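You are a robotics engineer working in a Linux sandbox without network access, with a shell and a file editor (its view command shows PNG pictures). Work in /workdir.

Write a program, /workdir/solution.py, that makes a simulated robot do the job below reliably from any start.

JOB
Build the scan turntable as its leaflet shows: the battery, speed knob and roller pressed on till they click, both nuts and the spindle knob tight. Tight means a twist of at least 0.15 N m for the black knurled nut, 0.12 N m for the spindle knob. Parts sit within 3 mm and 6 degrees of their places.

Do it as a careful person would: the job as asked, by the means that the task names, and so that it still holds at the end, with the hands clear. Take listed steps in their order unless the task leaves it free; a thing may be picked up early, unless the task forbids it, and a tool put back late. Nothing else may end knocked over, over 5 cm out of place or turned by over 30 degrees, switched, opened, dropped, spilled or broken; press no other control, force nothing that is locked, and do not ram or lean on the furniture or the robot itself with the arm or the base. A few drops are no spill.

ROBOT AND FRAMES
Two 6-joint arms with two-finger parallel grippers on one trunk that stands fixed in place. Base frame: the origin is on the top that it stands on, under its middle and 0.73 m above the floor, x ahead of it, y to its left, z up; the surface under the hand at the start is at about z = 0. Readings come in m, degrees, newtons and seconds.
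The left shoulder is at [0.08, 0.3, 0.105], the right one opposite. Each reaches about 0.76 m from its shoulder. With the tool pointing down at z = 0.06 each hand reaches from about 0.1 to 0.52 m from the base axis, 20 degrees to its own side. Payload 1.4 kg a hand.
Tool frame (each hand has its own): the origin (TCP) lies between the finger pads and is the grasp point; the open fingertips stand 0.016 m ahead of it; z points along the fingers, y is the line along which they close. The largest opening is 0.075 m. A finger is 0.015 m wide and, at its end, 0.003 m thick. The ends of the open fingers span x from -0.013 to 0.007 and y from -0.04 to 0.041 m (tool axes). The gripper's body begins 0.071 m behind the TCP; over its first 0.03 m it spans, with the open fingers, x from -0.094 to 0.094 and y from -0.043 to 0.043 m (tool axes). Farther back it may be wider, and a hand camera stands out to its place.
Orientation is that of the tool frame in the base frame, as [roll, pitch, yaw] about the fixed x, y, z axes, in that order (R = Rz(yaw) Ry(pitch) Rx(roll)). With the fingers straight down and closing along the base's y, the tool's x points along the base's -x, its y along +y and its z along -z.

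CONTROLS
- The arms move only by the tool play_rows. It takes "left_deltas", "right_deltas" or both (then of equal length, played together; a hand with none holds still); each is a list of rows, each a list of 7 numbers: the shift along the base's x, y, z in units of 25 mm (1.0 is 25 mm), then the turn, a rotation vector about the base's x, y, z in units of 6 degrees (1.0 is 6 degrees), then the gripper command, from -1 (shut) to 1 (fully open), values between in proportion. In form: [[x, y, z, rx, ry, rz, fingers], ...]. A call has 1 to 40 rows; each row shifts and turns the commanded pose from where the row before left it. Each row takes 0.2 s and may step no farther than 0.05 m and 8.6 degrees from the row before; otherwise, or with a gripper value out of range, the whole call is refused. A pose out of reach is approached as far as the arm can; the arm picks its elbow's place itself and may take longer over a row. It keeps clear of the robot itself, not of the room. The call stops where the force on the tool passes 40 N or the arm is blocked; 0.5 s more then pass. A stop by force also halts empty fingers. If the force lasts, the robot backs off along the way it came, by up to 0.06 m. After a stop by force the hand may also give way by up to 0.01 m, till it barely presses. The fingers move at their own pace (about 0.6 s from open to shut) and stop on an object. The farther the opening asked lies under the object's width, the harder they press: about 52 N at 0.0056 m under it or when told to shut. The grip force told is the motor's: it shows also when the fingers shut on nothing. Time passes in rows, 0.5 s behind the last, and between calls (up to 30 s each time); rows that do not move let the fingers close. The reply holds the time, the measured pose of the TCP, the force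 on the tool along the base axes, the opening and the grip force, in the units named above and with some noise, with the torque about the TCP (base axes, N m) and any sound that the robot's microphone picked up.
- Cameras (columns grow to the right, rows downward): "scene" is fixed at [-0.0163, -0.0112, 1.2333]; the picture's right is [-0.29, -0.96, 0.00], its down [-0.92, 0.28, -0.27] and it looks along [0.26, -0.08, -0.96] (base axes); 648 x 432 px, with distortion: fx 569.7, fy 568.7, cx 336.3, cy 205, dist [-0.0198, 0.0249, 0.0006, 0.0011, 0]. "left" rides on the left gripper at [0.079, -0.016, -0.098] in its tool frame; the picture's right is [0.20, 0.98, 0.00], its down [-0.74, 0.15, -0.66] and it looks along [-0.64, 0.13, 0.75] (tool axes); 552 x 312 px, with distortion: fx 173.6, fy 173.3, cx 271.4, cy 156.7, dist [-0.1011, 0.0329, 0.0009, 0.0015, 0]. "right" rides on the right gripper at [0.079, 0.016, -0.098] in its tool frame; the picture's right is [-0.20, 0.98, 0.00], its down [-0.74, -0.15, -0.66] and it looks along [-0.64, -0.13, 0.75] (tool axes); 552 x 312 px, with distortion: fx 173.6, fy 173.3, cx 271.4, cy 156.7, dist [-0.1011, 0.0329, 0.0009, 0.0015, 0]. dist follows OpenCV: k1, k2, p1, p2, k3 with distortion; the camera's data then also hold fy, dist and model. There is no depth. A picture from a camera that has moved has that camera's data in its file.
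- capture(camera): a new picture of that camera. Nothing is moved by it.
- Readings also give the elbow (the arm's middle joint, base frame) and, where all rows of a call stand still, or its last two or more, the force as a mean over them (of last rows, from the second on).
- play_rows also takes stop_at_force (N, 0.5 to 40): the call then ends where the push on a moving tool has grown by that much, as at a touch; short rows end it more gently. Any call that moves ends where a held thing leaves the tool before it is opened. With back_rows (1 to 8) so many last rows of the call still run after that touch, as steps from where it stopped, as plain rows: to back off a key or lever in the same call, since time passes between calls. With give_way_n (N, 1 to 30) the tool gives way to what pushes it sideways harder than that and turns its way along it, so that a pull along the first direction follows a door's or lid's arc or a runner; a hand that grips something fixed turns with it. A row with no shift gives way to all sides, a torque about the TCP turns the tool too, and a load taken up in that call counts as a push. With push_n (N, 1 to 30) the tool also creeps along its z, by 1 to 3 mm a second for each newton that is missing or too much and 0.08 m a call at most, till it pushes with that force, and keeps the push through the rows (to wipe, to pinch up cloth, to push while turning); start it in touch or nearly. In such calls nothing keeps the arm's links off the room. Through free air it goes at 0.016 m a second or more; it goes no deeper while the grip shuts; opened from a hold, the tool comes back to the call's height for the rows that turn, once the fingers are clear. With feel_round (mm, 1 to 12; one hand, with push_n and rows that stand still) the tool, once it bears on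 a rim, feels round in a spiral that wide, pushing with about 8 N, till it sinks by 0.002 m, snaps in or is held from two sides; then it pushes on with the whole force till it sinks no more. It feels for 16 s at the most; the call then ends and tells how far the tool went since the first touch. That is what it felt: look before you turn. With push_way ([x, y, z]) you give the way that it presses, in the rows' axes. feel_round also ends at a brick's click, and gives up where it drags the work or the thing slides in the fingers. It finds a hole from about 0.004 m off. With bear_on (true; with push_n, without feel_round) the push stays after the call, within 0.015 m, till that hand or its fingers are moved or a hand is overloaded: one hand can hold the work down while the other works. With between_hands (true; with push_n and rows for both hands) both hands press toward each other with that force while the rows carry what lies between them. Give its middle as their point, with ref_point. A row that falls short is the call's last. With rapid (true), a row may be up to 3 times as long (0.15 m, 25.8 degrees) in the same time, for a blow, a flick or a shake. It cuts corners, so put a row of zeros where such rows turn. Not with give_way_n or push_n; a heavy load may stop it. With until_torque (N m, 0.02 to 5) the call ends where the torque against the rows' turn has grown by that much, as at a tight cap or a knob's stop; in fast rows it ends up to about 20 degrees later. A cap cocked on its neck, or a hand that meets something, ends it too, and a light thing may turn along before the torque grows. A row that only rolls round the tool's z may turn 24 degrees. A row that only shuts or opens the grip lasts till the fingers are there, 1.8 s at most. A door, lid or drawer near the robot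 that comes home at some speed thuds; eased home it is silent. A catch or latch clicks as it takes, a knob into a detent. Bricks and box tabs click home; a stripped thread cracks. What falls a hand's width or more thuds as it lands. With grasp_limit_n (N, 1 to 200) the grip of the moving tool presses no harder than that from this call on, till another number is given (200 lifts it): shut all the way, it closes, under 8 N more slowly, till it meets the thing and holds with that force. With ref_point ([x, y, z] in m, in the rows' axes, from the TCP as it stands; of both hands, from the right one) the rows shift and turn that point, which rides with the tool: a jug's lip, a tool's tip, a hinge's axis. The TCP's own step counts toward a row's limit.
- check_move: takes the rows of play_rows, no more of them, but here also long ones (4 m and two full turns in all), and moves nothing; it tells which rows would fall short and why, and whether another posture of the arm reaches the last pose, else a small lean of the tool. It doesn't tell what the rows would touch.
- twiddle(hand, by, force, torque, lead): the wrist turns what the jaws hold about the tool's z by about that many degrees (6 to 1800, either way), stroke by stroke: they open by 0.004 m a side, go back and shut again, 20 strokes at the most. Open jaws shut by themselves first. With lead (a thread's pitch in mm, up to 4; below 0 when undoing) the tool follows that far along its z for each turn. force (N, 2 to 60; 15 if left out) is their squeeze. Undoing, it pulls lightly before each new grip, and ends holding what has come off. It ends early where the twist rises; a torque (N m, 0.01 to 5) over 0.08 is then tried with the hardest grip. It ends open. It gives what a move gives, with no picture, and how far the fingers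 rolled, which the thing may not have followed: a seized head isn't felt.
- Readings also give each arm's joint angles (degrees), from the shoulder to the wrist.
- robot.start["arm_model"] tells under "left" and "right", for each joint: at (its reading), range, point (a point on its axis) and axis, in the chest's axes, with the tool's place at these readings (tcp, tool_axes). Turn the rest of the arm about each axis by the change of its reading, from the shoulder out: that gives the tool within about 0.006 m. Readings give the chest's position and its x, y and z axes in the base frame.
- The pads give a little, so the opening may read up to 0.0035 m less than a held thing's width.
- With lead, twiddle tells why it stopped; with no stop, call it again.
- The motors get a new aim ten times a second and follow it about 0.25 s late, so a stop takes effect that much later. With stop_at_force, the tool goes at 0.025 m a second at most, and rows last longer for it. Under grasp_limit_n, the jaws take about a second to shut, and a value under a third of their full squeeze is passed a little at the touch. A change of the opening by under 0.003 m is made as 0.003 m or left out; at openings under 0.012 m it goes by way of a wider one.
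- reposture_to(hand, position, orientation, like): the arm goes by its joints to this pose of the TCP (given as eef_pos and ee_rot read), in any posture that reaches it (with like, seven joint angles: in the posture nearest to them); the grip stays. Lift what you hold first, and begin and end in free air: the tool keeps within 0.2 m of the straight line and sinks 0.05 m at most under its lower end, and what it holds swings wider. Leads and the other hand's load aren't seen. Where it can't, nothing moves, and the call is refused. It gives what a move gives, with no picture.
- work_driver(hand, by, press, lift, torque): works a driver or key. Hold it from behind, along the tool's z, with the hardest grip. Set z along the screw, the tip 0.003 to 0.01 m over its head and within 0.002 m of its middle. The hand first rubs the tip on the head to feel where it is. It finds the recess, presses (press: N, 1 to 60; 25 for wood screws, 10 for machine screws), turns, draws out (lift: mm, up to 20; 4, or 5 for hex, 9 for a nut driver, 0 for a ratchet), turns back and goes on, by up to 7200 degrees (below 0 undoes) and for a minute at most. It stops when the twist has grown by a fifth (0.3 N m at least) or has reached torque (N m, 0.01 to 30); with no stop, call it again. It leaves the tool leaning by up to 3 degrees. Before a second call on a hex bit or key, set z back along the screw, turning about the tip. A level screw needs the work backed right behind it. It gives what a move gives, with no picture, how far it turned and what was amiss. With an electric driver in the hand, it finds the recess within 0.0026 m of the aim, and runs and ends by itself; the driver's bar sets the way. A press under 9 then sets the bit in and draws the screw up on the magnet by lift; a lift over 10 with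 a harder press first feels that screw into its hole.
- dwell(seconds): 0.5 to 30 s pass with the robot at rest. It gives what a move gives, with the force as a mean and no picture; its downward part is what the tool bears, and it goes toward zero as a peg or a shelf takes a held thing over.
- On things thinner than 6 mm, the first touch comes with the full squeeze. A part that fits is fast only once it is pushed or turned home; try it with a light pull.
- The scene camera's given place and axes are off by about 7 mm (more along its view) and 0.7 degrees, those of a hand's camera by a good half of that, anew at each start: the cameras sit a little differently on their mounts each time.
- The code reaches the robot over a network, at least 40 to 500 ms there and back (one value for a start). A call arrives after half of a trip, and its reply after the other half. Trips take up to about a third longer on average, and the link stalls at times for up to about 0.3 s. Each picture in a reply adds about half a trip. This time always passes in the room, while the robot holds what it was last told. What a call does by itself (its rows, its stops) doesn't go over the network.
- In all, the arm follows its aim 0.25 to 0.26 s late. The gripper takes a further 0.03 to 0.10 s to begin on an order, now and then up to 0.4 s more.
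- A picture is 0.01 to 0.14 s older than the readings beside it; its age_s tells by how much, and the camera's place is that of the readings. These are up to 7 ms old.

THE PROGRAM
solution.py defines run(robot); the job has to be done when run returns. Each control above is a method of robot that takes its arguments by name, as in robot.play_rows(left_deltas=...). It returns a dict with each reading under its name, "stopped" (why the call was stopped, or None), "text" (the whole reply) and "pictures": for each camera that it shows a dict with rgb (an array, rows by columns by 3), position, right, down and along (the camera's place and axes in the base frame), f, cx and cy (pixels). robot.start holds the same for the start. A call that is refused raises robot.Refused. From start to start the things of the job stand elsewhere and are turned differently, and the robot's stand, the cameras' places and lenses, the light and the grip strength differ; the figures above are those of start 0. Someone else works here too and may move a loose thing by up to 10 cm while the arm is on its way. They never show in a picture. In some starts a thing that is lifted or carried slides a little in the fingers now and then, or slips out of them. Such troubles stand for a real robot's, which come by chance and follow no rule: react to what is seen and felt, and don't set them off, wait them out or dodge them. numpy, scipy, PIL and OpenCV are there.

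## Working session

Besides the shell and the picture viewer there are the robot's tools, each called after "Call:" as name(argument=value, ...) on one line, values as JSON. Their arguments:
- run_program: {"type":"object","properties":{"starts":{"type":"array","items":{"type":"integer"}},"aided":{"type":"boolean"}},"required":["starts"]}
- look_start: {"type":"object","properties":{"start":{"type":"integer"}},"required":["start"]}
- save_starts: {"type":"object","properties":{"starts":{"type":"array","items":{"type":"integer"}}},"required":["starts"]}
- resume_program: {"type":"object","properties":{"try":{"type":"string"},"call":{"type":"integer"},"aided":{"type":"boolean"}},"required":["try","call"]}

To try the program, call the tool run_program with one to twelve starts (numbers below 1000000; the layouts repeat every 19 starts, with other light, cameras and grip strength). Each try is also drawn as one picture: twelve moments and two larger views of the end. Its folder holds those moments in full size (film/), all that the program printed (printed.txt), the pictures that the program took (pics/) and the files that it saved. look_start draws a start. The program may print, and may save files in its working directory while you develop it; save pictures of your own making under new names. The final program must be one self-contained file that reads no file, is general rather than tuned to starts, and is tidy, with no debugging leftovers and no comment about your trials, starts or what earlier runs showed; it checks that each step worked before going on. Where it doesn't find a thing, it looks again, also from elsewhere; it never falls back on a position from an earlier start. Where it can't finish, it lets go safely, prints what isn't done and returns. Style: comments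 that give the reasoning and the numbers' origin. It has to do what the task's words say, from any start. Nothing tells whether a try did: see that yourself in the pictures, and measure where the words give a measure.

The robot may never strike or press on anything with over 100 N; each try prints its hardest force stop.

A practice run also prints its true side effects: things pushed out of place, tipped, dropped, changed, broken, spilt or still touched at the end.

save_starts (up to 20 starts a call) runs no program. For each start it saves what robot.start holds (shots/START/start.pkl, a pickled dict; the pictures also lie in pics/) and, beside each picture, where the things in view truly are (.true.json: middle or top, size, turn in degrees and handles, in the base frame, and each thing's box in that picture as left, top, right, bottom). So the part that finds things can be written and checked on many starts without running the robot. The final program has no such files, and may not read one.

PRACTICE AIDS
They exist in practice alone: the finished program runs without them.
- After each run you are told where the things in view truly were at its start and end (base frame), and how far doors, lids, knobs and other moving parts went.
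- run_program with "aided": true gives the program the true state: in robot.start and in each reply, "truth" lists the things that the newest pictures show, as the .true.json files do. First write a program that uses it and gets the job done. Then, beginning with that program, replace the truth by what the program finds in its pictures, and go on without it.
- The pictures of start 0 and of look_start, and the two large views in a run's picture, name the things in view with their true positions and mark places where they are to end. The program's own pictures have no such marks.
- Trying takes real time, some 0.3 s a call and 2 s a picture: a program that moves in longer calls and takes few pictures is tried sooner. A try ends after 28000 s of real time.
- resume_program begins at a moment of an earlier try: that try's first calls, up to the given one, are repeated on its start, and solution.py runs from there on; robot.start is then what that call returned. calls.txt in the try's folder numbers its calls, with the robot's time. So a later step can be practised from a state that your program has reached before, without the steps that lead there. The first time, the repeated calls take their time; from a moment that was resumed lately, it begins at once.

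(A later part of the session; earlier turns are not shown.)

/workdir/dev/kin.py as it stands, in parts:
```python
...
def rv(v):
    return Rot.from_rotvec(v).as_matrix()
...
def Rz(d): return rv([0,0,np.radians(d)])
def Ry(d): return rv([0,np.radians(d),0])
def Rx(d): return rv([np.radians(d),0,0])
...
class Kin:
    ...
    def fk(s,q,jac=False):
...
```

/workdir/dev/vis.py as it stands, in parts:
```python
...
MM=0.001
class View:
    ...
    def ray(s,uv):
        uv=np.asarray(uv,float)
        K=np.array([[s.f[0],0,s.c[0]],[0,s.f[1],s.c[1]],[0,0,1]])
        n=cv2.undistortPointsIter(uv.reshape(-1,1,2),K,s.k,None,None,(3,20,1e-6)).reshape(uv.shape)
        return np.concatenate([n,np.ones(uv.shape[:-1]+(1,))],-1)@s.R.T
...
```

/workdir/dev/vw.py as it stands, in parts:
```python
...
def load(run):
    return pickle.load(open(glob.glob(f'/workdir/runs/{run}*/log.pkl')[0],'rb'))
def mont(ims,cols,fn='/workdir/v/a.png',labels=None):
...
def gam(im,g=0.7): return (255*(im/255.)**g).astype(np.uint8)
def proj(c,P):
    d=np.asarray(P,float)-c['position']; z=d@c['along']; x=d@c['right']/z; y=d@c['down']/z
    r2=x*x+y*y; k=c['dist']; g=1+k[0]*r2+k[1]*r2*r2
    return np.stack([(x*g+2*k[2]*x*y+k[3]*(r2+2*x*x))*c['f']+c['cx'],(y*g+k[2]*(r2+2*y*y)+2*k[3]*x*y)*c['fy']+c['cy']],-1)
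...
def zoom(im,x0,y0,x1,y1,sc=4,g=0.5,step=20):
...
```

View /workdir/v/a.png

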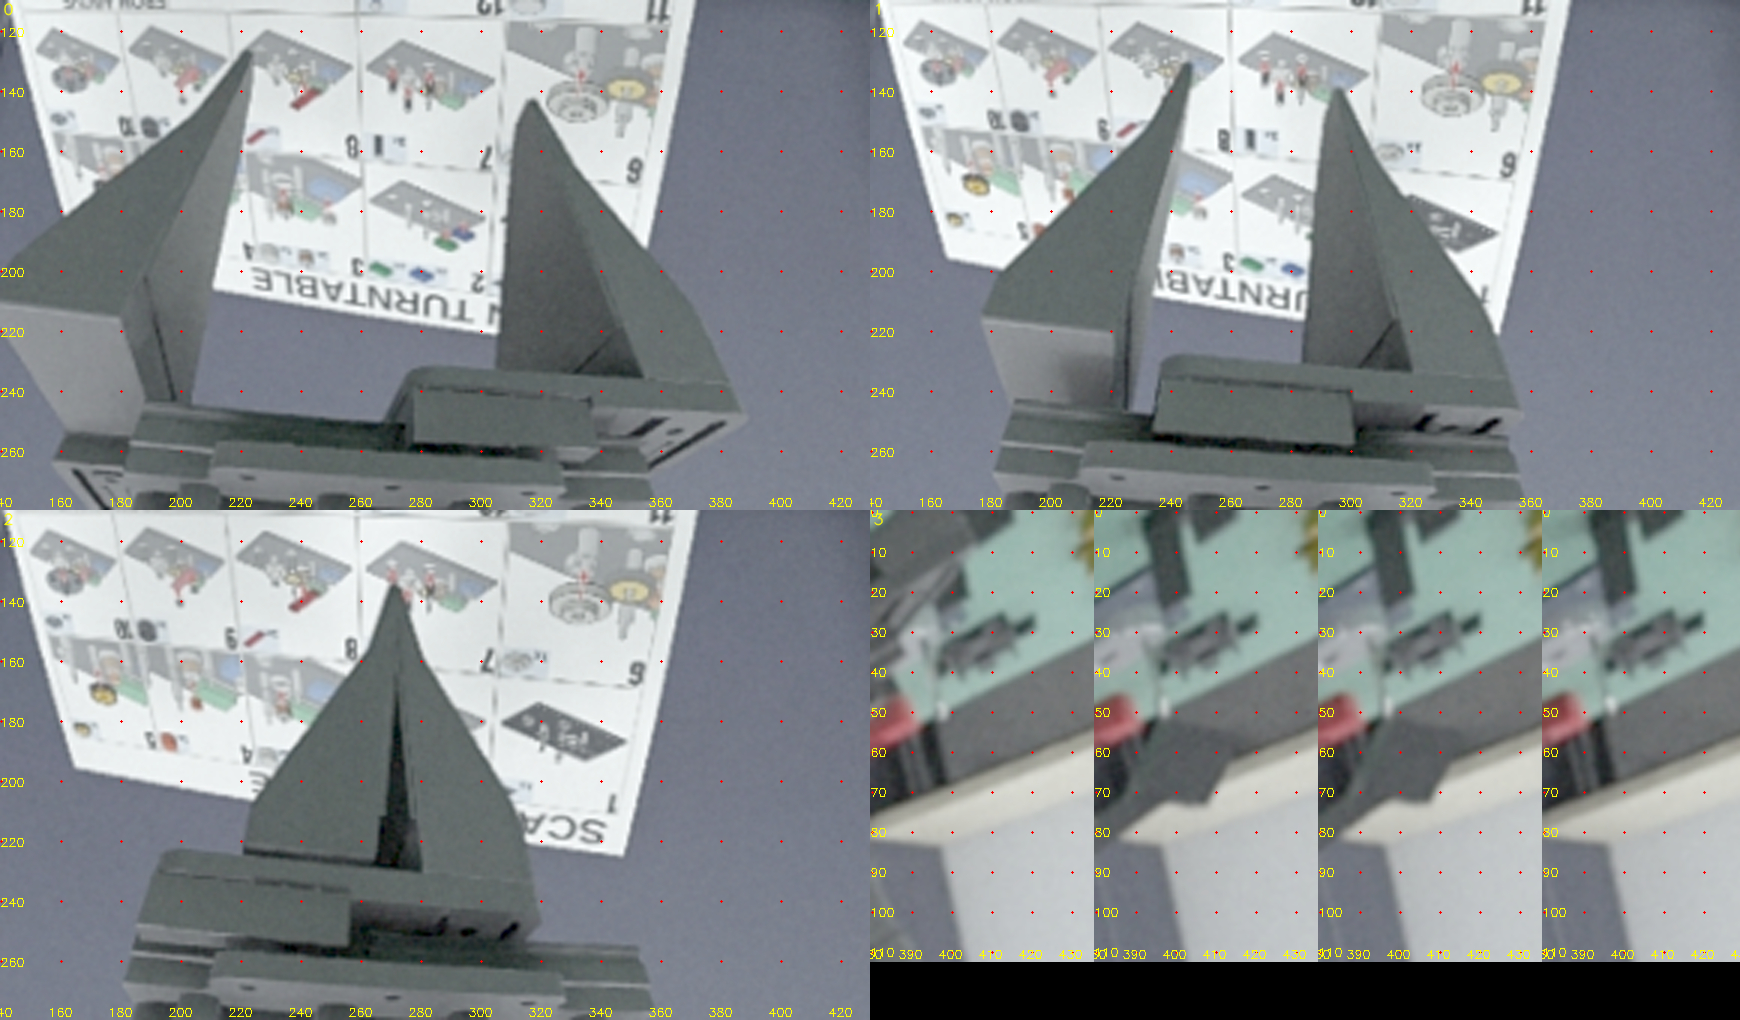

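```bash
cd /workdir/dev; cat > ffit.py <<'EOF'
import os; os.environ['OMP_NUM_THREADS']='1'
from bfit import *
np.set_printoptions(precision=1,suppress=True,linewidth=200)
L=load('007_start17')
MO={'left':([-0.57,-0.45,0.04],[5.21,-1.21,-3.68]),'right':([0.19,-0.82,-0.02],[-4.26,1.31,1.73])}
def tv(l):
    v=View(l['pic']); r,t=MO[l['side']]
    v.R=rv(np.radians(r))@l['R'].T@v.R; v.C=l['R'].T@(v.C-l['p'])+np.array(t)*MM; v.l=l; return v
def tri(obs,sg):
    A=np.zeros((3,3));b=np.zeros(3)
    for i,uv in obs:
        v=tv(L[i]); d=v.ray(np.array(uv,float)); d/=np.linalg.norm(d); M=np.eye(3)-np.outer(d,d)
        A+=M;b+=M@(v.C-[0,sg*L[i]['w']/2,0])
    return np.linalg.solve(A,b)*1000
if __name__=='__main__':
    print('A',tri([(7,(180,215.5)),(9,(221.5,220)),(11,(265.5,224))],-1))
    print('B',tri([(9,(177,214)),(11,(221,222))],-1))
    print('tip-',tri([(7,(222,126)),(9,(245,130.5)),(11,(270,134))],-1))
    print('tip+',tri([(7,(317,142.5)),(9,(295,138.5)),(11,(272,134.5))],1))
    print('knee-',tri([(7,(204,149)),(9,(232,157)),(11,(261,158))],-1))
    print('outer base+',tri([(7,(389,247)),(9,(357,246)),(11,(319,246))],1))
    print('rack end+',tri([(7,(276,233)),(9,(237,228.5)),(11,(195,223))],1))
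    print('far inner base-',tri([(7,(203,243)),(9,(228,246))],-1))
    print('far inner base+',tri([(7,(305,232)),(9,(284,230.5))],1))
    mont([zoom(L[i]['pic']['rgb'],280,0,440,160,5,step=10) for i in (13,15)],2)
EOF
python3 ffit.py
```

```text
A [  8.2  -5.2 -64.4]
B [  9.3 -24.6 -65.3]
tip- [ 5.7 -2.4 12.5]
tip+ [ 7.3 -1.1  9.8]
knee- [  4.2  -8.  -16.4]
outer base+ [  9.1  19.2 -72.4]
rack end+ [  4.1 -36.4 -65.7]
far inner base- [-55.9  -3.  -51.9]
far inner base+ [-53.    2.5 -36.9]
```

View /workdir/v/a.png

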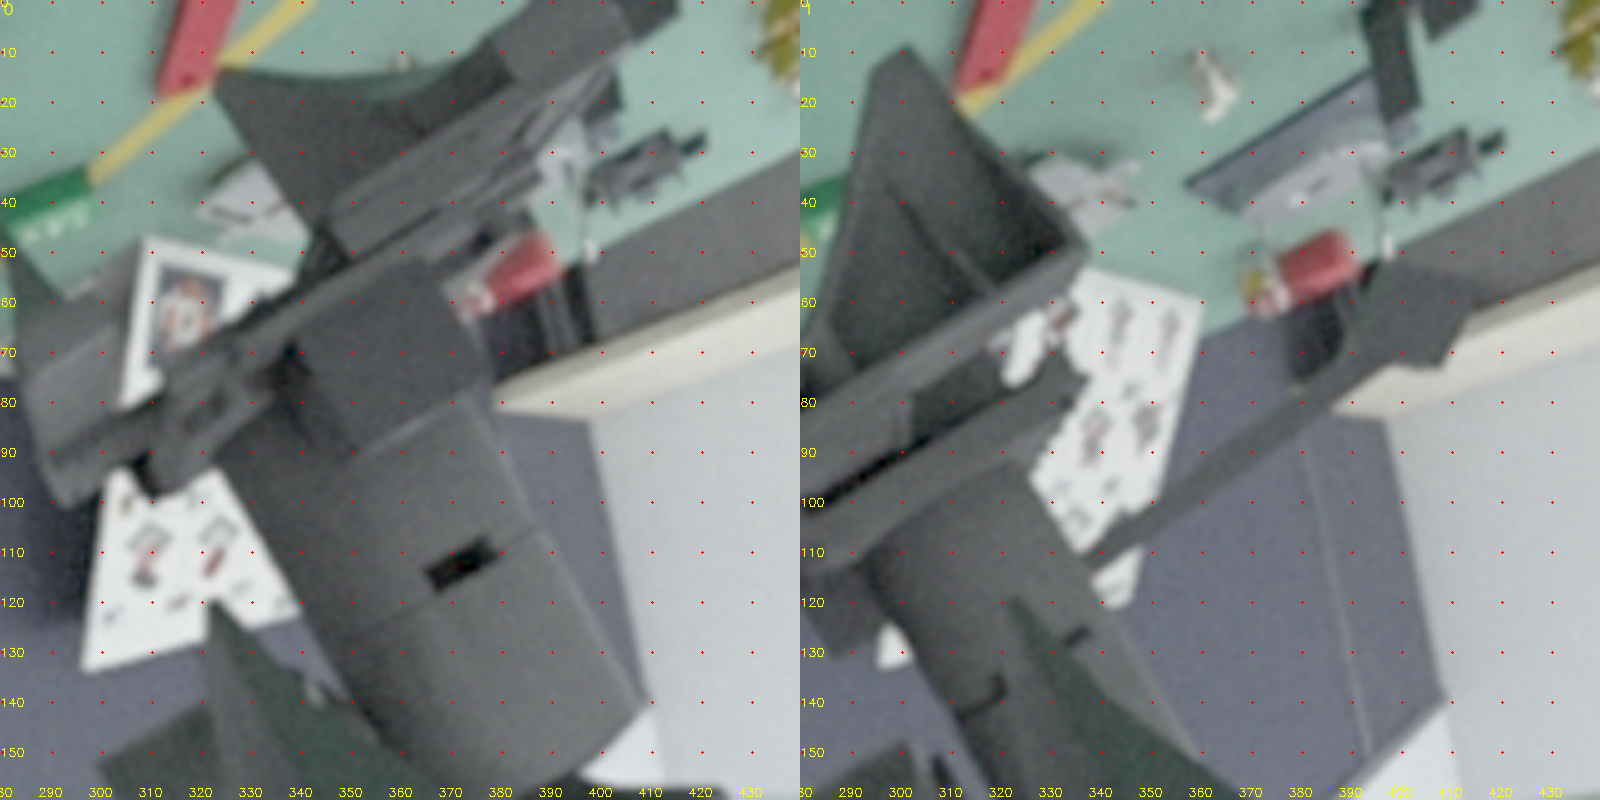

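```bash
mkdir -p /workdir/dev/src && cd /workdir/dev
cat > src/a_head.py <<'EOF'
"""Builds the scan turntable as its leaflet shows."""

import copy
import itertools

import cv2
import numpy as np
from scipy import ndimage
from scipy.optimize import least_squares
from scipy.spatial.transform import Rotation

MM = 0.001
DEG = np.pi / 180
UP = np.array([0.0, 0.0, 1.0])


# ---------------------------------------------------------------------------
# Poses: 4 x 4 matrices; all helpers also take stacks of them.
# ---------------------------------------------------------------------------

def turn(vector):
    """Rotation matrix of a rotation vector."""
    vector = np.asarray(vector, float)
    flat = Rotation.from_rotvec(vector.reshape(-1, 3)).as_matrix()
    return flat.reshape(vector.shape[:-1] + (3, 3))


def turn_vector(matrix):
    """Rotation vector of a rotation matrix."""
    flat = Rotation.from_matrix(matrix.reshape(-1, 3, 3)).as_rotvec()
    return flat.reshape(matrix.shape[:-1])


def about(axis, angle):
    """Rotation about the x, y or z axis (0, 1, 2)."""
    return turn(np.asarray(angle, float)[..., None] * np.eye(3)[axis])


def pose(position=(0, 0, 0), rotation=np.eye(3)):
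    position = np.asarray(position, float)
    out = np.zeros(np.broadcast_shapes(position.shape[:-1], rotation.shape[:-2]) + (4, 4))
    out[..., :3, :3], out[..., :3, 3], out[..., 3, 3] = rotation, position, 1
    return out


def standing(x, y, yaw=0.0, z=0.0):
    """Pose of an upright thing."""
    return pose(np.stack(np.broadcast_arrays(x, y, z), -1), about(2, yaw))


def inverse(t):
    back = np.swapaxes(t[..., :3, :3], -1, -2)
    return pose(-(back @ t[..., :3, 3:])[..., 0], back)


def carry(t, points):
    """Points (n x 3) taken through a pose, or through each pose of a stack."""
    return points @ np.swapaxes(t[..., :3, :3], -1, -2) + t[..., None, :3, 3]


def shifted(t, shift):
    return pose(t[..., :3, 3] + shift, t[..., :3, :3])


def raised(t, height):
    return shifted(t, np.asarray(height)[..., None] * UP)


def nudged(t, step):
    """The pose shifted by step[:3] and turned about its own origin by step[3:]."""
    return pose(t[..., :3, 3] + step[..., :3], turn(step[..., 3:]) @ t[..., :3, :3])


def gap(a, b):
    """The step that nudges pose b into pose a."""
    spin = turn_vector(a[..., :3, :3] @ np.swapaxes(b[..., :3, :3], -1, -2))
    return np.concatenate([a[..., :3, 3] - b[..., :3, 3], spin], -1)


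def yaw_of(t):
    return np.arctan2(t[..., 1, 0], t[..., 0, 0])


def lean_of(t):
    """Angle between a pose's z axis and the vertical."""
    return np.arccos(np.clip(t[..., 2, 2], -1, 1))


def wrapped(angle, period=2 * np.pi):
    return (angle + period / 2) % period - period / 2


def length(v):
    return np.linalg.norm(v, axis=-1)


def unit(v):
    return v / (length(v)[..., None] + 1e-12)


def lever(arm):
    """Matrix that turns a step about one point into the same step about a point `arm` from it."""
    out = np.eye(6)
    out[:3, 3:] = np.cross(np.eye(3), arm).T
    return out


def spread(shift, spin):
    """Covariance of a step from the standard deviations of its shift and its turn."""
    return np.diag(np.r_[np.broadcast_to(shift, 3), np.broadcast_to(spin, 3)] ** 2)
EOF
cat > src/b_shapes.py <<'EOF'


# ---------------------------------------------------------------------------
# Shapes.  A thing's frame has its origin in the middle of its foot, z up.
# Solids are given in mm.  An edge's sign tells which side of it is brighter
# (+1 outside, -1 inside, 0 either).
# ---------------------------------------------------------------------------

def circle_edge(x, y, radius, z, sign, pitch):
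    angle = np.linspace(0, 2 * np.pi, max(8, 4 * round(np.pi / 2 * radius / pitch)), endpoint=False)
    c, s, zero = np.cos(angle), np.sin(angle), 0 * angle
    return np.c_[x + radius * c, y + radius * s, zero + z, -s, c, zero, zero + sign]


def line_edge(start, end, sign, pitch):
    """Rows of point, direction and sign along a straight edge."""
    start, run = np.array(start), np.subtract(end, start)
    count = max(1, round(length(run) / pitch))
    share = (np.arange(count)[:, None] + 0.5) / count
    return np.c_[start + share * run, np.tile(np.r_[unit(run), sign], (count, 1))]


def slab_span(start, run, low, high):
    """Where along rays they enter and leave the space between two parallel planes."""
    a, b = (low - start) / run, (high - start) / run
    return np.minimum(a, b), np.maximum(a, b)


SKIN = 0.4 * MM  # Solids are shrunk by this for sight lines, so that they don't hide their own edges.


class Cylinder:
    def __init__(self, radius, low, high, colour, top=None, at=(0, 0), sign=0):
        self.radius, self.low, self.high = radius * MM, low * MM, high * MM
        self.at, self.side_colour, self.top_colour = np.array(at) * MM, colour, top or colour
        self.sign = sign

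    def distance(self, points):
        out = np.hypot(points[..., 0] - self.at[0], points[..., 1] - self.at[1]) - self.radius
        over = np.maximum(points[..., 2] - self.high, self.low - points[..., 2])
        return np.hypot(np.maximum(out, 0), np.maximum(over, 0)) + np.minimum(np.maximum(out, over), 0)

    def hides(self, points, run):
        enter, leave = slab_span(points[:, 2], run[:, 2], self.low + SKIN, self.high - SKIN)
        enter, leave = np.maximum(enter, 0), np.minimum(leave, 1)
        off, flat = points[:, :2] - self.at, run[:, :2]
        nearest = np.clip(-(off * flat).sum(1) / (flat * flat).sum(1), enter, leave)
        return (enter < leave) & (length(off + nearest[:, None] * flat) < self.radius - SKIN)

    def edges(self, eye, pitch):
        out = [circle_edge(*self.at, self.radius, self.high, self.sign, pitch),
               circle_edge(*self.at, self.radius, self.low, 0, pitch)]
        way = eye[:2] - self.at
        half = np.arccos(min(1, self.radius / length(way)))
        for angle in np.arctan2(way[1], way[0]) + np.array([-half, half]):
            foot = self.at + self.radius * np.array([np.cos(angle), np.sin(angle)])
            out.append(line_edge([*foot, self.low], [*foot, self.high], 0, pitch))
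        return out

    def surface(self, pitch):
        out = []
        for z in np.linspace(self.low, self.high, 2 + int((self.high - self.low) / pitch)):
            out.append((circle_edge(*self.at, self.radius, z, 0, pitch)[:, :3], self.side_colour))
        for radius in np.arange(self.radius - pitch / 2, 0, -pitch):
            out.append((circle_edge(*self.at, radius, self.high, 0, pitch)[:, :3], self.top_colour))
        return out


class Box:
    def __init__(self, size, low, high, colour, top=None, at=(0, 0), sign=0):
        self.low_corner = np.r_[np.array(at) - np.array(size) / 2, low] * MM
        self.high_corner = np.r_[np.array(at) + np.array(size) / 2, high] * MM
        self.side_colour, self.top_colour, self.sign = colour, top or colour, sign

    def distance(self, points):
        out = np.maximum(points - self.high_corner, self.low_corner - points)
        return length(np.maximum(out, 0)) + np.minimum(out.max(-1), 0)

    def hides(self, points, run):
        enter, leave = slab_span(points, run, self.low_corner + SKIN, self.high_corner - SKIN)
        return np.maximum(enter.max(1), 0) < np.minimum(leave.min(1), 1)

    def edges(self, eye, pitch):
        """With a sign, only the outline is given: between its own faces the contrast is poor."""
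        (x0, y0, z0), (x1, y1, z1) = self.low_corner, self.high_corner
        corners = np.array([[x0, y0], [x1, y0], [x1, y1], [x0, y1]])
        out = []
        for a, b in zip(corners, np.roll(corners, -1, 0)):
            facing = (eye[:2] - a) @ [b[1] - a[1], a[0] - b[0]] > 0
            if facing:
                out.append(line_edge([*a, z0], [*b, z0], self.sign, pitch))
            if not (facing and self.sign):
                out.append(line_edge([*a, z1], [*b, z1], self.sign, pitch))
            out.append(line_edge([*a, z0], [*a, z1], 0, pitch))
        return out

    def surface(self, pitch):
        axes = [np.linspace(a, b, 2 + int((b - a) / pitch)) for a, b in zip(self.low_corner, self.high_corner)]
        grid = np.stack(np.meshgrid(*axes, indexing='ij'), -1)
        sides = [grid[0], grid[-1], grid[:, 0], grid[:, -1]]
        return [(s.reshape(-1, 3), self.side_colour) for s in sides] + [(grid[:, :, -1].reshape(-1, 3), self.top_colour)]


class Ball:
    def __init__(self, radius, z, colour):
        self.radius, self.middle, self.colour = radius * MM, z * MM * UP, colour

    def distance(self, points):
        return length(points - self.middle) - self.radius

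    def hides(self, points, run):
        off = points - self.middle
        nearest = np.clip(-(off * run).sum(1) / (run * run).sum(1), 0, 1)
        return length(off + nearest[:, None] * run) < self.radius - SKIN

    def edges(self, eye, pitch):
        way = unit(eye - self.middle)
        across = unit(np.cross(UP + 1e-6, way))
        axes = np.array([across, np.cross(way, across), way])
        rim = circle_edge(0, 0, self.radius, 0, 0, pitch)
        return [np.c_[rim[:, :3] @ axes + self.middle, rim[:, 3:6] @ axes, rim[:, 6]]]

    def surface(self, pitch):
        angles = np.arange(pitch / 2, np.pi * self.radius, pitch) / self.radius
        return [(circle_edge(0, 0, self.radius * np.sin(a), self.radius * np.cos(a), 0, pitch)[:, :3] + self.middle,
                 self.colour) for a in angles]


class Shape:
    """Solids, and the edges of holes and rims on their tops: rings (x, y, radius, z, sign) and
    frames (x, y, length, width, z, sign)."""

    def __init__(self, solids, rings=(), frames=(), pitch=1.5):
        self.solids, self.pitch = solids, pitch * MM
        self.marks = [circle_edge(*np.multiply(ring[:4], MM), ring[4], self.pitch) for ring in rings]
        for x, y, a, b, z, sign in frames:
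            corners = (np.array([[-a, -b, 0], [a, -b, 0], [a, b, 0], [-a, b, 0]]) / 2 + [x, y, z]) * MM
            self.marks += [line_edge(p, q, sign, self.pitch) for p, q in zip(corners, np.roll(corners, -1, 0))]
        self.hull = np.vstack([points for solid in solids for points, _ in solid.surface(7 * MM)])
        self.height = self.hull[:, 2].max()
        self.radius = length(self.hull[:, :2]).max()
        self.middle = UP * self.height / 2
        self.reach = np.hypot(self.radius, self.height / 2)

    def distance(self, points):
        return np.min([solid.distance(points) for solid in self.solids], 0)

    def hides(self, points, eye):
        run = eye - points
        run = np.where(np.abs(run) < 1e-9, 1e-9, run)
        return np.any([solid.hides(points, run) for solid in self.solids], 0)

    def edges(self, eye):
        """The edge points that can be seen from `eye`."""
        rows = np.vstack(self.marks + [e for solid in self.solids for e in solid.edges(eye, self.pitch)])
        return rows[~self.hides(rows[:, :3], eye)]
EOF
cat > src/c_kit.py <<'EOF'


# ---------------------------------------------------------------------------
# The kit.  Sizes were measured by fitting these shapes to close pictures from all sides.
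# ---------------------------------------------------------------------------

def thirds(radius, middle=0.0):
    return [(middle + radius * np.cos(a), radius * np.sin(a)) for a in np.radians([0, 120, 240])]


def make_base(b):
    b = type('B', (), b)
    return Shape(
        [Box((b.hx, b.hy), 0, b.ph, 'dark', sign=1)]
        + [Cylinder(b.pr, b.ph, b.pz, 'yellow', at=(b.px + s * b.pd, b.py), sign=-1) for s in (-1, 1)]
        + [Cylinder(b.mr, b.ph, b.mz, 'metal', at=(b.mx, 0), sign=-1)]
        + [Cylinder(b.rr, b.ph, b.rz, 'metal', at=at, sign=-1) for at in thirds(b.rd, b.sx)]
        + [Cylinder(r, low, high, 'metal', at=at) for r, low, high, at in [
            (b.tr, b.ph, b.tz, (b.tx, -b.ty)), (b.tr2, b.tz, b.tz2, (b.tx, -b.ty)),
            (b.tr, b.ph, b.tz, (b.tx, b.ty)), (b.tr2, b.tz, b.tz2, (b.tx, b.ty)),
            (b.ar, b.ph, b.az, (b.ax, 0)), (b.ar2, b.az, b.az2, (b.ax, 0)),
            (b.sr, b.ph, b.sz, (b.sx, 0)), (b.sr2, b.sz, b.sz2, (b.sx, 0)), (b.sr3, b.sz2, b.sz3, (b.sx, 0))]],
        rings=[(b.mx, 0, b.mi, b.mz, 1)] + [(*at, b.ri, b.rz, 1) for at in thirds(b.rd, b.sx)],
        frames=[(b.fx, b.fy, b.fa, b.fb, b.fz, -1), (b.fx, b.fy, b.fa - 2 * b.fi, b.fb - 2 * b.fi, b.fz, 1)],
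        pitch=3)


BASE_SIZES = {'ph': 9.1, 'fx': -88.2, 'fy': 37.7, 'fa': 60.0, 'fb': 38, 'fi': 3.5, 'fz': 14.9, 'px': -88.9, 'py': -34.3, 'pd': 14.1, 'pr': 2.3, 'pz': 15.7, 'mx': -29.3, 'mr': 17, 'mi': 13.3, 'mz': 21.2, 'sx': 51.9, 'rd': 48.1, 'rr': 13., 'ri': 9.3, 'rz': 21.2, 'tx': -29.6, 'ty': 43.0, 'tr': 5.8, 'tz': 54.2, 'tr2': 2.7, 'tz2': 72.8, 'ax': 1.2, 'ar': 6.5, 'az': 38.7, 'ar2': 3.6, 'az2': 56.8, 'sr': 9.1, 'sz': 39.1, 'sr2': 4.8, 'sz2': 83.3, 'sr3': 2.4, 'sz3': 93.0, 'hx': 250.0, 'hy': 140.0}
BASE = make_base(BASE_SIZES)
EOF
cat > src/d_view.py <<'EOF'


# ---------------------------------------------------------------------------
# Pictures, and fitting a shape's edges to one.
# ---------------------------------------------------------------------------

def sample(image, pixels):
    """Interpolated values of an image at an array of (column, row)."""
    grid = pixels.reshape(-1, pixels.shape[-2], 2).astype(np.float32)
    out = cv2.remap(image, grid, None, cv2.INTER_CUBIC, borderMode=cv2.BORDER_REPLICATE)
    return out.reshape(pixels.shape[:-1] + image.shape[2:])


class View:
    """A picture with its camera.  `pose` is the best guess of where the camera truly was, and
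    `blind` marks the pixels in which the robot is in the way."""

    def __init__(self, picture):
        self.rgb = np.asarray(picture['rgb'], np.float32)
        left, _, right = np.linalg.svd(np.array([picture[k] for k in ('right', 'down', 'along')], float).T)
        self.told = self.pose = pose(picture['position'], left @ right)
        self.focus = np.array([picture['f'], picture.get('fy', picture['f'])])
        self.centre = np.array([picture['cx'], picture['cy']])
        self.dist = np.array(picture.get('dist', np.zeros(5)), float)
        self.size = np.array(self.rgb.shape[1::-1])
        self.blind = np.zeros(self.rgb.shape[:2], np.uint8)

    @property
    def eye(self):
        return self.pose[:3, 3]

    def to_pixels(self, local):
        """Pixels of points in the camera's frame (OpenCV's lens model)."""
        x, y = (local[..., i] / np.maximum(local[..., 2], MM) for i in (0, 1))
        k1, k2, p1, p2, k3 = self.dist
        r2 = np.minimum(x * x + y * y, 4)  # Beyond the picture's corners the polynomial means nothing.
        gain = 1 + r2 * (k1 + r2 * (k2 + r2 * k3))
        bent = [x * gain + 2 * p1 * x * y + p2 * (r2 + 2 * x * x), y * gain + p1 * (r2 + 2 * y * y) + 2 * p2 * x * y]
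        return np.stack(bent, -1) * self.focus + self.centre

    def project(self, points):
        return self.to_pixels((points - self.eye) @ self.pose[:3, :3])

    def on_plane(self, pixels, z=0.0):
        """Where the pixels' sight lines meet a level plane (far away, if they don't)."""
        pixels = np.asarray(pixels, float)
        matrix = np.array([[self.focus[0], 0, self.centre[0]], [0, self.focus[1], self.centre[1]], [0, 0, 1]])
        flat = cv2.undistortPointsIter(pixels.reshape(-1, 1, 2), matrix, self.dist, None, None, (3, 20, 1e-6))
        rays = np.c_[flat[:, 0], np.ones(len(flat))] @ self.pose[:3, :3].T
        points = self.eye + rays * ((z - self.eye[2]) / np.minimum(rays[:, 2:], -1e-3))
        return points.reshape(pixels.shape[:-1] + (3,))

    def shows(self, pixels, border=3):
        inside = ((pixels >= border) & (pixels < self.size - 1 - border)).all(-1)
        whole = np.clip(pixels + 0.5, 0, self.size - 1).astype(int)
        return inside & (self.blind[whole[..., 1], whole[..., 0]] == 0)

    def blank(self, points, margin):
        """Marks the convex hull of these points, widened by `margin` pixels, as blind."""
        local = (points - self.eye) @ self.pose[:3, :3]
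        pixels = self.to_pixels(local[local[:, 2] > 10 * MM])
        if len(pixels) > 2:
            hull = cv2.convexHull(np.clip(pixels, -5000, 5000).round().astype(np.int32))
            cv2.fillConvexPoly(self.blind, hull, 1)
            cv2.polylines(self.blind, [hull], True, 1, 2 * margin)

    def edge_marks(self, shape, place, others=()):
        """The shape's edge points that show here: world points, their pixels, the edges' normals
        in the picture (pointing outward where the edge has a sign), and the signs."""
        rows = shape.edges(carry(inverse(place), self.eye[None])[0])
        points, ways = carry(place, rows[:, :3]), rows[:, 3:6] @ place[:3, :3].T
        pixels = self.project(points)
        seen = self.shows(pixels)
        for other in others:
            back = inverse(other.pose)
            seen[seen] = ~other.shape.hides(carry(back, points[seen]), carry(back, self.eye[None])[0])
        points, pixels, ways = points[seen], pixels[seen], ways[seen]
        along = unit(self.project(points + 0.1 * MM * ways) - pixels)
        return points, pixels, along[:, ::-1] * [-1, 1], rows[seen, 6]

    def edge_profiles(self, pixels, normals, signs, reach):
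        """Strength of the colour step across each mark, at offsets of up to `reach` pixels, and
        the local brightness, against which a step is weighed."""
        offsets = np.arange(-reach - 1, reach + 1.1, 0.5)
        line = pixels[:, None] + offsets[:, None] * normals[:, None]
        along = (normals[:, ::-1] * [-1, 1])[:, None]
        colours = sum(sample(self.rgb, line + k * along) for k in (-1, 0, 1)) / 3
        step = (colours[:, 4:] - colours[:, :-4]) / 2
        strength = np.where(signs[:, None] == 0, np.sqrt((step * step).mean(2)),
                            np.maximum(signs[:, None] * step.mean(2), 0))
        return offsets[2:-2], strength, colours[:, 2:-2].mean(2) + 40

    def nearest_edges(self, pixels, normals, signs, reach):
        """For each mark the offset of the likeliest edge, and a weight from 0 to 1 for its clarity."""
        offsets, strength, level = self.edge_profiles(pixels, normals, signs, reach)
        before, here, after = strength[:, :-2], strength[:, 1:-1], strength[:, 2:]
        contrast = np.where((here >= before) & (here > after), here / level[:, 1:-1], 0)
        best = np.argmax(np.sqrt(contrast) * np.exp(-(offsets[1:-1] / reach) ** 2), 1)
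        before, here, after, contrast = (a[np.arange(len(best)), best] for a in (before, here, after, contrast))
        vertex = 0.5 * (before - after) / np.minimum(before - 2 * here + after, -1e-6)
        # The grain of the pictures alone gives contrasts of about 0.015.
        return offsets[best + 1] + 0.5 * np.clip(vertex, -1, 1), np.clip((contrast - 0.015) / 0.05, 0, 1)

    def pixel_rates(self, points, normals):
        """Pixels that each mark moves along its normal for a metre of shift in x, y and z."""
        moved = self.project(points + 0.01 * MM * np.eye(3)[:, None]) - self.project(points)
        return (moved * normals).sum(2).T / (0.01 * MM)


class Fit:
    """Pose of a shape as one view shows it.  `doubt` is the covariance of the guess (of a step
    about the shape's origin).  Gives `pose`, `info` (inverse covariance from the picture alone),
    `count` (edge points in view) and `match` (the share of them that lie on an edge)."""

    def __init__(self, view, shape, guess, doubt, others=(), reaches=(4, 3, 2, 2)):
        self.pose, self.info, self.count, self.match = guess, np.zeros((6, 6)), 0, 0.0
        prior = np.linalg.inv(doubt)
        for reach in reaches:
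            points, pixels, normals, signs = view.edge_marks(shape, self.pose, others)
            self.count = len(points)
            if self.count < 10:
                self.match = 0.0
                return
            offsets, clarity = view.nearest_edges(pixels, normals, signs, reach)
            rates = view.pixel_rates(points, normals)
            rates = np.c_[rates, np.cross(points - self.pose[:3, 3], rates)]
            # Neighbouring marks share their errors: all together count like 60 of 0.35 pixels each.
            worth = clarity * np.where(signs == 0, 0.6, 1) / (0.35 ** 2 * max(2, self.count / 60))
            away, step = gap(self.pose, guess), np.zeros(6)
            for scale in reach * np.array([1, 0.5, 0.33, 0.25, 0.25]):
                weights = worth / (1 + ((offsets - rates @ step) / scale) ** 2)
                self.info = rates.T @ (weights[:, None] * rates)
                step = np.linalg.solve(self.info + prior, rates.T @ (weights * offsets) - prior @ away)
            self.pose = nudged(self.pose, step)
            self.match = np.mean(np.minimum(2 * clarity, 1) * (np.abs(offsets - rates @ step) < 0.9))
        self.doubt = np.linalg.inv(self.info + prior)


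def edge_scores(view, shape, guess, places, others=(), blur=1.0):
    """How well the shape's edges lie on the picture's, for each of a stack of poses near a guess."""
    points, _, normals, signs = view.edge_marks(shape, guess, others)
    if len(points) < 10:
        return np.zeros(len(places))
    soft = np.log(cv2.GaussianBlur(view.rgb, (0, 0), blur) + 40)
    slopes = [cv2.Sobel(soft, -1, 1 - k, k) * (view.blind == 0)[..., None].astype(np.float32) / 8 for k in (0, 1)]
    keep = slice(None, None, 1 + len(points) // 400)
    points, normals, signs = carry(inverse(guess), points[keep]), normals[keep].astype(np.float32), signs[keep]
    scores = []
    for batch in np.array_split(places, 1 + len(places) // 500):
        pixels = view.project(carry(batch, points)).astype(np.float32)
        step = sum(cv2.remap(slopes[k], pixels, None, cv2.INTER_LINEAR) * normals[:, k, None] for k in (0, 1))
        value = np.where(signs == 0, 0.6 * np.sqrt((step * step).mean(2)), signs * step.mean(2))
        scores.append(np.clip(value * (1 + blur) / 0.12, -0.5, 1).mean(1))
    return np.concatenate(scores)
EOF
cat > src/e_kin.py <<'EOF'


# ---------------------------------------------------------------------------
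# An arm's geometry.
# ---------------------------------------------------------------------------

JOINTS = [0, 1, 3, 4, 5, 6]  # The readings' third joint is a fixed dummy.
TOOL_DOWN = np.diag([-1.0, 1.0, -1.0])


class Linkage:
    """Joint angles to tool pose and back.  The arm swings about an upright axis, pitches about
    three parallel ones, and ends in two wrist axes that cross, so there is a closed form."""

    def __init__(self, model, chest):
        self.zero = np.radians(model['at'])[JOINTS]
        self.low, self.high = np.radians(model['range'])[JOINTS].T
        self.points = np.array(model['point'])[JOINTS] + chest
        self.axes = unit(np.array(model['axis'])[JOINTS])
        left, _, right = np.linalg.svd(np.array(model['tool_axes']).T)
        self.tool = pose(np.add(model['tcp'], chest), left @ right)
        # Restate it all for the posture in which the arm points ahead and the tool straight down.
        square = self.zero * [0, 1, 1, 1, 0, 0] + [0, 0, 0, 0, np.pi / 2, 0]
        pointing = self.forward(square)[:3, 2]
        square[3] += np.arctan2(pointing[0], -pointing[2])
        self.tool, self.points, axes = self.frames(square)
        self.zero, self.axes = square, np.round(axes)
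        self.points[:, 1] = self.points[0, 1]
        self.points[4] = self.points[5] = [*self.points[5, :2], self.points[4, 2]]

    def frames(self, q):
        """The tool's pose, and a point on and the direction of each joint's axis."""
        spins = turn((q - self.zero)[..., None] * self.axes)
        t, points, axes = np.eye(4), [], []
        for i, (point, axis) in enumerate(zip(self.points, self.axes)):
            t = t @ pose(point - spins[..., i, :, :] @ point, spins[..., i, :, :])
            points.append(carry(t, point[None])[..., 0, :])
            axes.append(t[..., :3, :3] @ axis)
        return t @ self.tool, np.stack(points, -2), np.stack(axes, -2)

    def forward(self, q):
        return self.frames(q)[0]

    def jacobian(self, q, point=None):
        """Step of the tool (about the TCP or a given point) for each joint's turn."""
        tool, points, axes = self.frames(q)
        point = tool[..., None, :3, 3] if point is None else point
        return np.swapaxes(np.concatenate([np.cross(axes, point - points), axes], -1), -1, -2)

    def inverse(self, tool):
        """Joint angles with the elbow up; not a number where the arm is too short."""
        motion = tool @ inverse(self.tool)
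        wrist = carry(motion, self.points[4:5])[..., 0, :] - self.points[0] * [1, 1, 0]
        swing = np.arctan2(wrist[..., 1], wrist[..., 0])
        rest = about(2, -swing) @ motion[..., :3, :3]  # = Ry(pitch) Rx(tip) Rz(roll)
        pitch = np.arctan2(rest[..., 0, 2], rest[..., 2, 2])
        tip = -np.arcsin(np.clip(rest[..., 1, 2], -1, 1))
        roll = np.arctan2(rest[..., 1, 0], rest[..., 1, 1])
        # In the arm's plane a point is x - iz, so that a pitch multiplies it by exp(i pitch).
        shoulder, elbow, fist, cross = (p[0] - 1j * p[2] for p in self.points[1:5])
        upper, fore = elbow - shoulder, fist - elbow
        goal = (self.points[0, 0] + length(wrist[..., :2]) - 1j * wrist[..., 2]
                - (cross - fist) * np.exp(1j * pitch) - shoulder)
        cosine = (np.abs(goal) ** 2 - abs(upper) ** 2 - abs(fore) ** 2) / (2 * abs(upper) * abs(fore))
        bend = np.arccos(np.where(np.abs(cosine) < 1, cosine, np.nan)) - np.angle(fore / upper)
        with np.errstate(invalid='ignore'):
            lift = np.angle(goal / (upper + fore * np.exp(1j * bend)))
        turns = np.stack([swing, lift, bend, pitch - lift - bend, tip, roll], -1)
        return self.zero + turns * self.axes.sum(1)

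    def room(self, q):
        """Angle to the nearest end of a joint's range."""
        return np.nan_to_num(np.minimum(q - self.low, self.high - q).min(-1), nan=-1)


# A finger's cross-sections in the tool frame, from its tip back, as measured in the hand camera's
# pictures (mm): z; far and near x; inner and outer y, counted from the gripping face.
FINGER = np.array([[16, -5.5, 6, 0, 2], [-14, -25, 6.5, 0.5, 7], [-62, -62, 9, 2, 25], [-85, -62, 9, 2, 25]]) * MM


def finger_corners(side, opening):
    """Corners of the sections of the finger on the -y or +y side."""
    return np.array([[[x, side * (opening / 2 + y), s[0]] for x in s[1:3] for y in s[3:5]] for s in FINGER])


def block(x, y, z, pitch=None):
    """Corners of a box (ranges in mm), or a grid of points over it."""
    axes = [np.linspace(a, b, 2 + (int((b - a) / pitch) if pitch else 0)) for a, b in (x, y, z)]
    return np.stack(np.meshgrid(*axes), -1).reshape(-1, 3) * MM


def hand_pieces(opening):
    """Convex pieces of the gripper, as points in the tool frame."""
    pieces = [block((-94, 14), (-48, 48), (-101, -66)), block((-80, -8), (-36, 36), (-200, -101))]
    for side in (-1, 1):
        corners = finger_corners(side, opening)
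        pieces += [corners[i:i + 2].reshape(-1, 3) for i in range(len(corners) - 1)]
    return pieces
EOF
cat > lib.py <<'EOF'
import os; os.environ['OMP_NUM_THREADS']='1'; os.environ['OPENBLAS_NUM_THREADS']='1'
import glob as _g, pickle, json, time, sys
for _f in sorted(_g.glob('/workdir/dev/src/*.py')): exec(compile(open(_f).read(),_f,'exec'))
from vw import load,mont,gam,zoom
np.set_printoptions(precision=2,suppress=True,linewidth=200)
def overlay(v,items,sc=3,pad=10,others=(),flip=True):
    im=cv2.resize(gam(v.rgb.astype(np.uint8)),None,fx=sc,fy=sc,interpolation=cv2.INTER_CUBIC); U=[]
    for (sh,pl),col in zip(items,itertools.cycle([(255,0,0),(0,255,255),(255,255,0)])):
        uv=v.edge_marks(sh,pl,others)[1]; U.append(uv)
        for u in uv: cv2.circle(im,tuple(((u+.5)*sc-.5).round().astype(int)),1,col,-1)
    uv=np.vstack(U)
    if len(uv) and pad is not None:
        lo=np.maximum((uv.min(0)-pad)*sc,0).astype(int); hi=((uv.max(0)+pad)*sc).astype(int); im=im[lo[1]:hi[1],lo[0]:hi[0]]
    return im[::-1,::-1] if flip else im
EOF
cat > t5.py <<'EOF'
from lib import *
import kin
for st in (0,7):
  s=pickle.load(open(f'../shots/{st}/start.pkl','rb'))
  for side in('left','right'):
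    K=Linkage(s['arm_model'][side],np.array(s['chest position'])); k=kin.Kin(s['arm_model'][side],np.array(s['chest position']))
    q=K.zero+np.random.uniform(-.7,.7,(200,6)); T=K.forward(q)
    print(np.nanmax(np.abs(K.inverse(T)-q)), max(length(k.fk(x)[0]-t[:3,3]) for x,t in zip(q,T)), (K.points*1000).round(1).tolist(), (K.tool[:3,3]*1000).round(1), np.degrees(K.zero), K.tool[:3,:3].round(4).ravel())
L=load('007_start17'); ims=[]
for i in (1,5,7,9):
    l=L[i]; v=View(l['pic']); T=pose(l['p'],l['R'])
    import ffit; r,t=ffit.MO[l['side']]; m=inverse(T)@v.told; v.pose=T@nudged(m,np.r_[np.array(t)*MM,np.radians(r)])
    for pc in hand_pieces(l['w']): v.blank(carry(T,pc),1)
    im=gam(v.rgb.astype(np.uint8)); im[(v.blind-cv2.erode(v.blind,np.ones((3,3))))>0]=(255,0,0); ims.append(cv2.resize(im[100:,100:450],None,fx=2,fy=2))
mont(ims,2)
EOF
python3 t5.py
```

```text
6.994405055138486e-15 3.207705167894176e-05 [[60.0, 300.0, 64.2], [80.0, 300.0, 105.1], [192.2, 300.0, 344.1], [444.2, 300.0, 355.0], [444.1, 300.0, 281.0], [444.1, 300.0, 281.0]] [400.2 300.  114.6] [ 0.   25.14 76.15 78.71 90.    0.  ] [-1. -0. -0. -0.  1. -0.  0. -0. -1.]
4.551914400963142e-15 5.99664704179405e-05 [[60.0, -300.0, 64.2], [80.0, -300.0, 105.1], [195.9, -300.0, 342.3], [447.4, -300.0, 361.4], [447.4, -300.0, 287.4], [447.4, -300.0, 287.4]] [ 403.4 -300.   121.2] [ 0.   26.04 73.39 80.58 90.    0.  ] [-1. -0. -0. -0.  1. -0.  0. -0. -1.]
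6.217248937900877e-15 4.016060999309352e-05 [[59.9, 299.9, 64.1], [79.9, 299.9, 105.0], [191.7, 299.9, 344.2], [443.6, 299.9, 355.5], [443.6, 299.9, 281.4], [443.6, 299.9, 281.4]] [399.7 299.9 115.1] [ 0.   25.05 76.16 78.8  90.    0.  ] [-1. -0. -0. -0.  1.  0. -0.  0. -1.]
4.6629367034256575e-15 3.948704790472751e-05 [[59.9, -300.1, 64.1], [79.9, -300.1, 105.0], [196.1, -300.1, 342.1], [447.7, -300.1, 359.5], [447.7, -300.1, 285.5], [447.7, -300.1, 285.5]] [ 403.7 -300.1  119.2] [ 0.   26.11 73.69 80.2  90.    0.  ] [-1.  0. -0.  0.  1.  0.  0.  0. -1.]
```

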